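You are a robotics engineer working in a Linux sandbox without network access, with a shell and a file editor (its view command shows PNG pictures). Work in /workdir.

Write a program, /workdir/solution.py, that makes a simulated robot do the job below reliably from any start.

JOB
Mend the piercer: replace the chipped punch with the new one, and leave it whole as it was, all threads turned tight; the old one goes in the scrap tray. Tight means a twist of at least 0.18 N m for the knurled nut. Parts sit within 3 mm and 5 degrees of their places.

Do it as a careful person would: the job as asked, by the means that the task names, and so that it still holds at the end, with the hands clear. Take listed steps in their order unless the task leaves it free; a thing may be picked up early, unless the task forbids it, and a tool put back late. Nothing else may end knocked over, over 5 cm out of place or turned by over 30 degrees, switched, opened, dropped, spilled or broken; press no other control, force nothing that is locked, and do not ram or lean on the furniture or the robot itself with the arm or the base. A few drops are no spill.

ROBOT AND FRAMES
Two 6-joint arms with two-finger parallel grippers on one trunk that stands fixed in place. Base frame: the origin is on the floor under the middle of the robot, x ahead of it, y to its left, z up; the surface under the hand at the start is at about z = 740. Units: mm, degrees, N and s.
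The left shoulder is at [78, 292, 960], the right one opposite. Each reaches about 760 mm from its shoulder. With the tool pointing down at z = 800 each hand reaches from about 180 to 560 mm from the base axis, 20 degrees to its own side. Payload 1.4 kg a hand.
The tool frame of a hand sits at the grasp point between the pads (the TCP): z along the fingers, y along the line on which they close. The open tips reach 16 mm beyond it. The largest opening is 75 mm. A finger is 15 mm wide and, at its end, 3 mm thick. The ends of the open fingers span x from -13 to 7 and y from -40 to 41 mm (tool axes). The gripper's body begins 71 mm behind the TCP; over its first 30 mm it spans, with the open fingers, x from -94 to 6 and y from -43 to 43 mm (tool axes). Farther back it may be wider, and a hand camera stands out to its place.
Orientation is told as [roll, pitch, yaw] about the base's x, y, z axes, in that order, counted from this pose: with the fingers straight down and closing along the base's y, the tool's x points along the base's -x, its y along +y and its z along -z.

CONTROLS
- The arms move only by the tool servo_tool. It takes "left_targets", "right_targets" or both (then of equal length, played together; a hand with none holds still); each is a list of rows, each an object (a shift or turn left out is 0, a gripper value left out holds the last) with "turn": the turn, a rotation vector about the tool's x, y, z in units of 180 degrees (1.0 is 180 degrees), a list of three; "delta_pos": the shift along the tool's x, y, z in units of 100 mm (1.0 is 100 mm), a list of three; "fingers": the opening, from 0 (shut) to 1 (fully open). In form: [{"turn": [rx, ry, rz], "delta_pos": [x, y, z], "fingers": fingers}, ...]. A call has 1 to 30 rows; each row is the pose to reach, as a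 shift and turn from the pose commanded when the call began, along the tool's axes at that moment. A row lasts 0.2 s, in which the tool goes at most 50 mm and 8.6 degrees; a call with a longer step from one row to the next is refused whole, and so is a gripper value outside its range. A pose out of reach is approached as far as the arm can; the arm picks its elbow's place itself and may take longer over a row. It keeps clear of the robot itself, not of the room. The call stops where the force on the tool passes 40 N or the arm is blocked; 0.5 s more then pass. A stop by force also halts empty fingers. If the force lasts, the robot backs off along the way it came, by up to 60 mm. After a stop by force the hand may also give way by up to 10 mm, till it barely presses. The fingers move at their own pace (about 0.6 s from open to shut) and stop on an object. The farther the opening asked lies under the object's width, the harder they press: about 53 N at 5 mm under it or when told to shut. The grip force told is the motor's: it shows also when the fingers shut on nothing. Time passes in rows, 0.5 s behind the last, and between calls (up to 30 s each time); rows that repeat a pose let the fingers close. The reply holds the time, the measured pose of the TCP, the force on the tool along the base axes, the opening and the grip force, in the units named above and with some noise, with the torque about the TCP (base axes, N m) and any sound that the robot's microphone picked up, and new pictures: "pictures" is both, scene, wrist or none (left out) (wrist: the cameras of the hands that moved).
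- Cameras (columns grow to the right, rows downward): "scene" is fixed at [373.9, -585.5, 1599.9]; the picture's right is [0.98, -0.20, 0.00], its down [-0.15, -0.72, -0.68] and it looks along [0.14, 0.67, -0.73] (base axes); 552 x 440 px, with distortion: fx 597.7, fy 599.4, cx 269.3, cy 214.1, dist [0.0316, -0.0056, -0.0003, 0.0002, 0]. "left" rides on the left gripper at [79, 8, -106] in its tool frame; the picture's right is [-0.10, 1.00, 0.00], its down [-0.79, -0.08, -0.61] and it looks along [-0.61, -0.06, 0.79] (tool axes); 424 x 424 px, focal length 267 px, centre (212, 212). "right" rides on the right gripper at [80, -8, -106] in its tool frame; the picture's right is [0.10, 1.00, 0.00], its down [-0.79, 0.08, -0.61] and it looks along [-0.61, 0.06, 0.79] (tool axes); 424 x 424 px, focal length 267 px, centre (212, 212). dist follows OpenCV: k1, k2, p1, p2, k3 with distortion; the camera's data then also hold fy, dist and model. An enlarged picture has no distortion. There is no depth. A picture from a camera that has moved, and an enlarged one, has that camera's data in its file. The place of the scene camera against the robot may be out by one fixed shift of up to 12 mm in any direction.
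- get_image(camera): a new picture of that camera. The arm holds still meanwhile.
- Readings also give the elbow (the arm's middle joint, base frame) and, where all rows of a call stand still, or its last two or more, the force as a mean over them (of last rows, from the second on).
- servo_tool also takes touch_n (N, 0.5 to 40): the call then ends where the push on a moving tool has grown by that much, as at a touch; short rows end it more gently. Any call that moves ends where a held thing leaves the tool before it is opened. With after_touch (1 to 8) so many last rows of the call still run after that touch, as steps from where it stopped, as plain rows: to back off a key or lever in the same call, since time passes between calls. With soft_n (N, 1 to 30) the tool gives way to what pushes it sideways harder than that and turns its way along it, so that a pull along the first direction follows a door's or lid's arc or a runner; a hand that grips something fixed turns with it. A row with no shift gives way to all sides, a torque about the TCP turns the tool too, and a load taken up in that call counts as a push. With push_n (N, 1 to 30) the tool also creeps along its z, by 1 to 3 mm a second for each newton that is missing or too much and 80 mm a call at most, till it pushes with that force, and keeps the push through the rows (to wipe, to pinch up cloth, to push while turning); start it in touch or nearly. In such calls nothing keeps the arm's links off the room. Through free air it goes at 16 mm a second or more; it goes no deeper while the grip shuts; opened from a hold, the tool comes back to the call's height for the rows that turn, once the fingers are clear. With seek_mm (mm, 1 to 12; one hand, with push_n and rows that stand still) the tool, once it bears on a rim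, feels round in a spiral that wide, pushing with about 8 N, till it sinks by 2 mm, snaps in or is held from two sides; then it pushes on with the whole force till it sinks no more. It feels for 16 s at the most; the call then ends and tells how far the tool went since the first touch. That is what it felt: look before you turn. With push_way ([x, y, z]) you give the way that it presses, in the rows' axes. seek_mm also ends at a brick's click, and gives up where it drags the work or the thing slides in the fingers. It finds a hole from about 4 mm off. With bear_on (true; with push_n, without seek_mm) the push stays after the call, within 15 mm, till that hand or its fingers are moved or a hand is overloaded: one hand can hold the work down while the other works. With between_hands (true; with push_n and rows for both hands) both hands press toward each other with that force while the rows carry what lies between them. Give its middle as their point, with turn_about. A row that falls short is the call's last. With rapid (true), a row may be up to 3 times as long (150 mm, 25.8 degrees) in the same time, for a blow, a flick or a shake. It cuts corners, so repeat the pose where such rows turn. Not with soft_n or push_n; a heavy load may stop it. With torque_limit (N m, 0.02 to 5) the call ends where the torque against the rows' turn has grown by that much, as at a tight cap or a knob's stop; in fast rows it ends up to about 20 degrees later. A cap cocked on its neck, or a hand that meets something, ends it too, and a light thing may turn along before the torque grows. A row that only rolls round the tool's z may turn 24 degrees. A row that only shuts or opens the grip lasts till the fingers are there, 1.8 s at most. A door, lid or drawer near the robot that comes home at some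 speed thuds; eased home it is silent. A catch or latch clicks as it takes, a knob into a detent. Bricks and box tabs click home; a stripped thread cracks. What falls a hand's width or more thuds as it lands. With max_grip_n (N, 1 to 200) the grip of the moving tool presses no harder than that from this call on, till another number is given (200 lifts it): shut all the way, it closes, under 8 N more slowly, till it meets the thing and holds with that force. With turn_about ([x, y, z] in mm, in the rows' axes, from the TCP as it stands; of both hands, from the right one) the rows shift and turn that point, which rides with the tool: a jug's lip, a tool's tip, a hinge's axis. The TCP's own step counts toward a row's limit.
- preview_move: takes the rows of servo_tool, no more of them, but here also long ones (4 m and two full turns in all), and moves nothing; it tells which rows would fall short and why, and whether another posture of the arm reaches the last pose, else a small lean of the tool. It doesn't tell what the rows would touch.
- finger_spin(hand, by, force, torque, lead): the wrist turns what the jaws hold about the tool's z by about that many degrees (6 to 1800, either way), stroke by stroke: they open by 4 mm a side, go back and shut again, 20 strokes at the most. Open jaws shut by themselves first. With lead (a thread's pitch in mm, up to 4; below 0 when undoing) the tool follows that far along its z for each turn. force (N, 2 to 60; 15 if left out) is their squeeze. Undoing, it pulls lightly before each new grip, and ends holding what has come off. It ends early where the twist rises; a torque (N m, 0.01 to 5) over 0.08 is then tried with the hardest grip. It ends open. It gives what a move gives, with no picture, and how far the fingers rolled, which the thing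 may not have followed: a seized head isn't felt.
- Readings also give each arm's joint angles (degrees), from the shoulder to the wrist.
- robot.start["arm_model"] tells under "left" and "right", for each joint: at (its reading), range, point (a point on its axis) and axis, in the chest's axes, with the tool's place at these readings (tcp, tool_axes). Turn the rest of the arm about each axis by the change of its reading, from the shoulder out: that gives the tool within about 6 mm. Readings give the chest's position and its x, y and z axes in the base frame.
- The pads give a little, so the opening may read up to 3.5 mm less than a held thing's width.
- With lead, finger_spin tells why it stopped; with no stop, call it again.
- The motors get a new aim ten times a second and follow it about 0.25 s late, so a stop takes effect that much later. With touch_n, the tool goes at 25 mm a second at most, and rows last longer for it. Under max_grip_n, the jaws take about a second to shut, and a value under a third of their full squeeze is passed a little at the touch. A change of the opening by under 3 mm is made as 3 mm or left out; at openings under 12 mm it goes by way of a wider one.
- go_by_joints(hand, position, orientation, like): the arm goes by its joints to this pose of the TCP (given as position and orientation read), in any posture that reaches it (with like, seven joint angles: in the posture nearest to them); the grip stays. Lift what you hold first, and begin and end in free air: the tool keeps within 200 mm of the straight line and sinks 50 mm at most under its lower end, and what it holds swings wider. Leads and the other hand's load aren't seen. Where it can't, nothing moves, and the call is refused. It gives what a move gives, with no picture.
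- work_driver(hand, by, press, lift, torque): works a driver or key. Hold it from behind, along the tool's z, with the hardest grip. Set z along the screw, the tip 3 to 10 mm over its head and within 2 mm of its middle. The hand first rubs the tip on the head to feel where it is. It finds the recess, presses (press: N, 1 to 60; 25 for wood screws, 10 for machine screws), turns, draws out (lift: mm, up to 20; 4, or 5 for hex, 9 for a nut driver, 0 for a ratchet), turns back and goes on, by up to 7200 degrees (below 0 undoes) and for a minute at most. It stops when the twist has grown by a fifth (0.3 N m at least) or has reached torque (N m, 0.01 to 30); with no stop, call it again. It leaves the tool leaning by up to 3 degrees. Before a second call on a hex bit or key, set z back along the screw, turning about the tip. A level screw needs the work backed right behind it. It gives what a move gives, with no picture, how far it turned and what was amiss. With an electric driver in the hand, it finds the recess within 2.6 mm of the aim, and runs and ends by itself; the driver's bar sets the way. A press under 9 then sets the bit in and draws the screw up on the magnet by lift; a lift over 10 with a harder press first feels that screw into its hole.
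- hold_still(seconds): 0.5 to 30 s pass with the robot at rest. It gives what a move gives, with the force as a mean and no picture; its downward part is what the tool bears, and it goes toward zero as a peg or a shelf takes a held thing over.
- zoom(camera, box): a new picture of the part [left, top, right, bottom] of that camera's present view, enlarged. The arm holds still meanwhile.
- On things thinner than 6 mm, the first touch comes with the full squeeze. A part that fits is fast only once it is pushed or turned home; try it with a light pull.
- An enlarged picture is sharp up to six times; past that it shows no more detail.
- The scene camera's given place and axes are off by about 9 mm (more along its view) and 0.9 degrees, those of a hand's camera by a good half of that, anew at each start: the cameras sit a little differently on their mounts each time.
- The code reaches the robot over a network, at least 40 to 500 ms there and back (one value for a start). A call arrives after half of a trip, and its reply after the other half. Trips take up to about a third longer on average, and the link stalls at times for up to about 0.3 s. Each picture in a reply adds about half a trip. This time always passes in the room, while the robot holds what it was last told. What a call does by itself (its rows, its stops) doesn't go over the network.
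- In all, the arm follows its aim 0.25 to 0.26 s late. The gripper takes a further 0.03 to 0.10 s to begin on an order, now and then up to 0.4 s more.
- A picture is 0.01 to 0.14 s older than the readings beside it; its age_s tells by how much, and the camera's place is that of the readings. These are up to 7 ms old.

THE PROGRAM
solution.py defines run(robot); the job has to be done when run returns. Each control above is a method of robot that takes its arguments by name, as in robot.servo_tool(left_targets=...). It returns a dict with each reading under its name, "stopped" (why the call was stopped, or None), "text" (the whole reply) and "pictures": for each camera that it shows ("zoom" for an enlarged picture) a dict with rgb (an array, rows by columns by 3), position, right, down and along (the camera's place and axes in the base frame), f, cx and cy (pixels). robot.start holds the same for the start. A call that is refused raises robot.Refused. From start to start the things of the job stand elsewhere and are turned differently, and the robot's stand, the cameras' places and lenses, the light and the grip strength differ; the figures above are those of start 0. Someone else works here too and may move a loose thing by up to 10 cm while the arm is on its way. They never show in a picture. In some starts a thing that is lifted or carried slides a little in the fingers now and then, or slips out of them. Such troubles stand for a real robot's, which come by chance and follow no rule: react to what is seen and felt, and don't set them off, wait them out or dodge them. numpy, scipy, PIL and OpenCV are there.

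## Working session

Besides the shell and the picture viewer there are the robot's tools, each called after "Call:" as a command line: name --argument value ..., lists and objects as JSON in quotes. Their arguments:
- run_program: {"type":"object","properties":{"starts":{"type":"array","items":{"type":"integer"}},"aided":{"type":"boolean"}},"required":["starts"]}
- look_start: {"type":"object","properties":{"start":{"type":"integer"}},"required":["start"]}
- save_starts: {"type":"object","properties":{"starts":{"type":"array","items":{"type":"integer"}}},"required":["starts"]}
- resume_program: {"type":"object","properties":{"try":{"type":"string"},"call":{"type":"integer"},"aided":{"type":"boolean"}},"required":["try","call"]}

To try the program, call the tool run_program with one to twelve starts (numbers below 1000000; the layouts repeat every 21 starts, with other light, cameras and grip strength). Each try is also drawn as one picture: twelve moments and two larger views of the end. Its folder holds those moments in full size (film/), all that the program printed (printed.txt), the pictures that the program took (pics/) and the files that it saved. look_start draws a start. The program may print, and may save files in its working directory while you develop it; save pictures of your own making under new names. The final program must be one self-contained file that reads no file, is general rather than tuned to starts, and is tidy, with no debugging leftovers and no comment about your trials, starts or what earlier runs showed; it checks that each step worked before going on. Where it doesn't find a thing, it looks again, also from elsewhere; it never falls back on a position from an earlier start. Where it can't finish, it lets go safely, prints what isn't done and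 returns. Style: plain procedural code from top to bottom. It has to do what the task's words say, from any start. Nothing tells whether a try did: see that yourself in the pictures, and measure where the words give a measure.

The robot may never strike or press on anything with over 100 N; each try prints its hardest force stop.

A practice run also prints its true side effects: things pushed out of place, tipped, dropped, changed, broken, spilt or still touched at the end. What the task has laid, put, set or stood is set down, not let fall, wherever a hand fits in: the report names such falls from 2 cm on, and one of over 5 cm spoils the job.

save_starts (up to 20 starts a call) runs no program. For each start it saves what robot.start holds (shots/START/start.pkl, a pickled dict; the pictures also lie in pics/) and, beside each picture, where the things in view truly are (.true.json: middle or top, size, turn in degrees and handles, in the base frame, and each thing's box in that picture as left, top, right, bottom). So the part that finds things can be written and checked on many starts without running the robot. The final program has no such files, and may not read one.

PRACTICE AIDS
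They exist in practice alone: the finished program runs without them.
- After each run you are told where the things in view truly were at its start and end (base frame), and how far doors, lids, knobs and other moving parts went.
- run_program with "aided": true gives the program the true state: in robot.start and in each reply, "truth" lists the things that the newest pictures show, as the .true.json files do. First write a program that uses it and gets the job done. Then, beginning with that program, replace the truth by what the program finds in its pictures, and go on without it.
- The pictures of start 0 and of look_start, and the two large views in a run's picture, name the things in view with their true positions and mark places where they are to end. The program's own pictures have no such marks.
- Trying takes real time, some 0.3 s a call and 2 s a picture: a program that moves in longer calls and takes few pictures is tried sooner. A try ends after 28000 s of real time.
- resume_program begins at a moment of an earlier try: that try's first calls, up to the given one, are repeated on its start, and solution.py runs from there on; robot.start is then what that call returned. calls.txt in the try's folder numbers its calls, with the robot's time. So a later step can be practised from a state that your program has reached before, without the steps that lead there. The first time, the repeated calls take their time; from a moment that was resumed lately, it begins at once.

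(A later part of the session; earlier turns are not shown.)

View /workdir/mine/s152_tray.png

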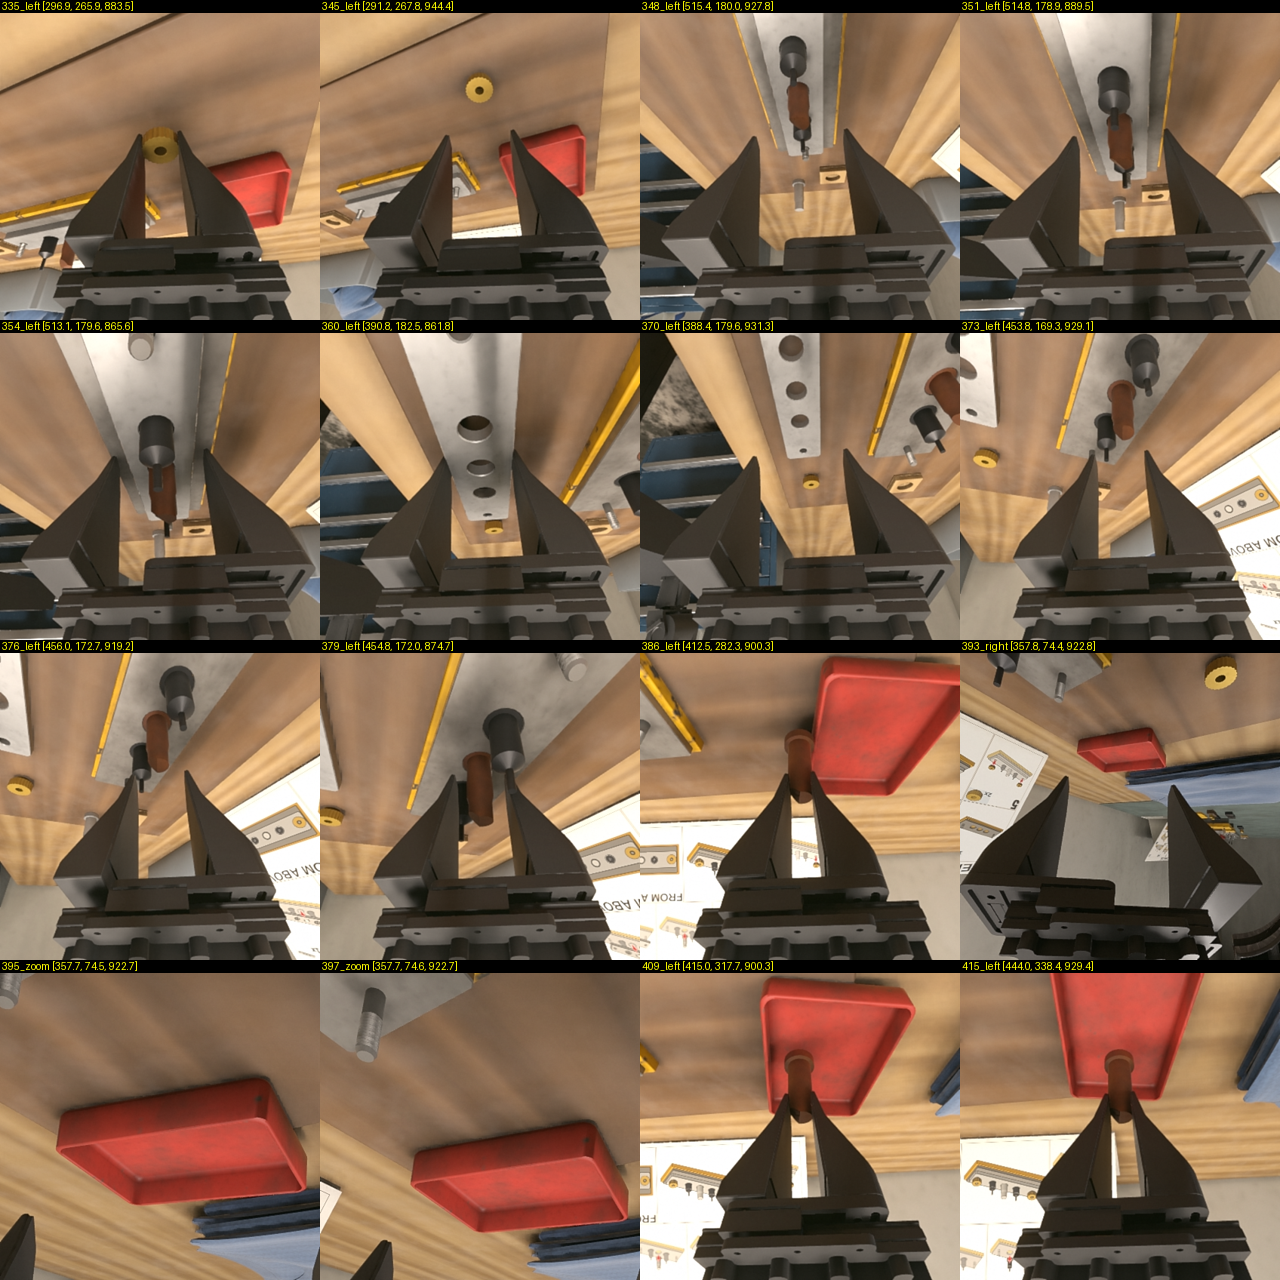

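```bash
cd /workdir
cmp solution.py runs/031_start153/solution.py && echo "solution.py is the tested file"; python3 -m py_compile solution.py && echo compiles; grep -n -E "dbg|open\(|pickle|truth|imwrite|\.save\(" solution.py; grep -n -E "^(import|from) " solution.py; grep -h -o "twist of [0-9.]*" runs/03[01]_*/printed.txt | sort | sed -n '1p;$p'
```

```text
solution.py is the tested file
compiles
6:import itertools
8:import cv2
9:import numpy as np
10:from scipy.spatial import ConvexHull, cKDTree
11:from scipy.spatial.transform import Rotation
twist of 0.39
twist of 0.60
```

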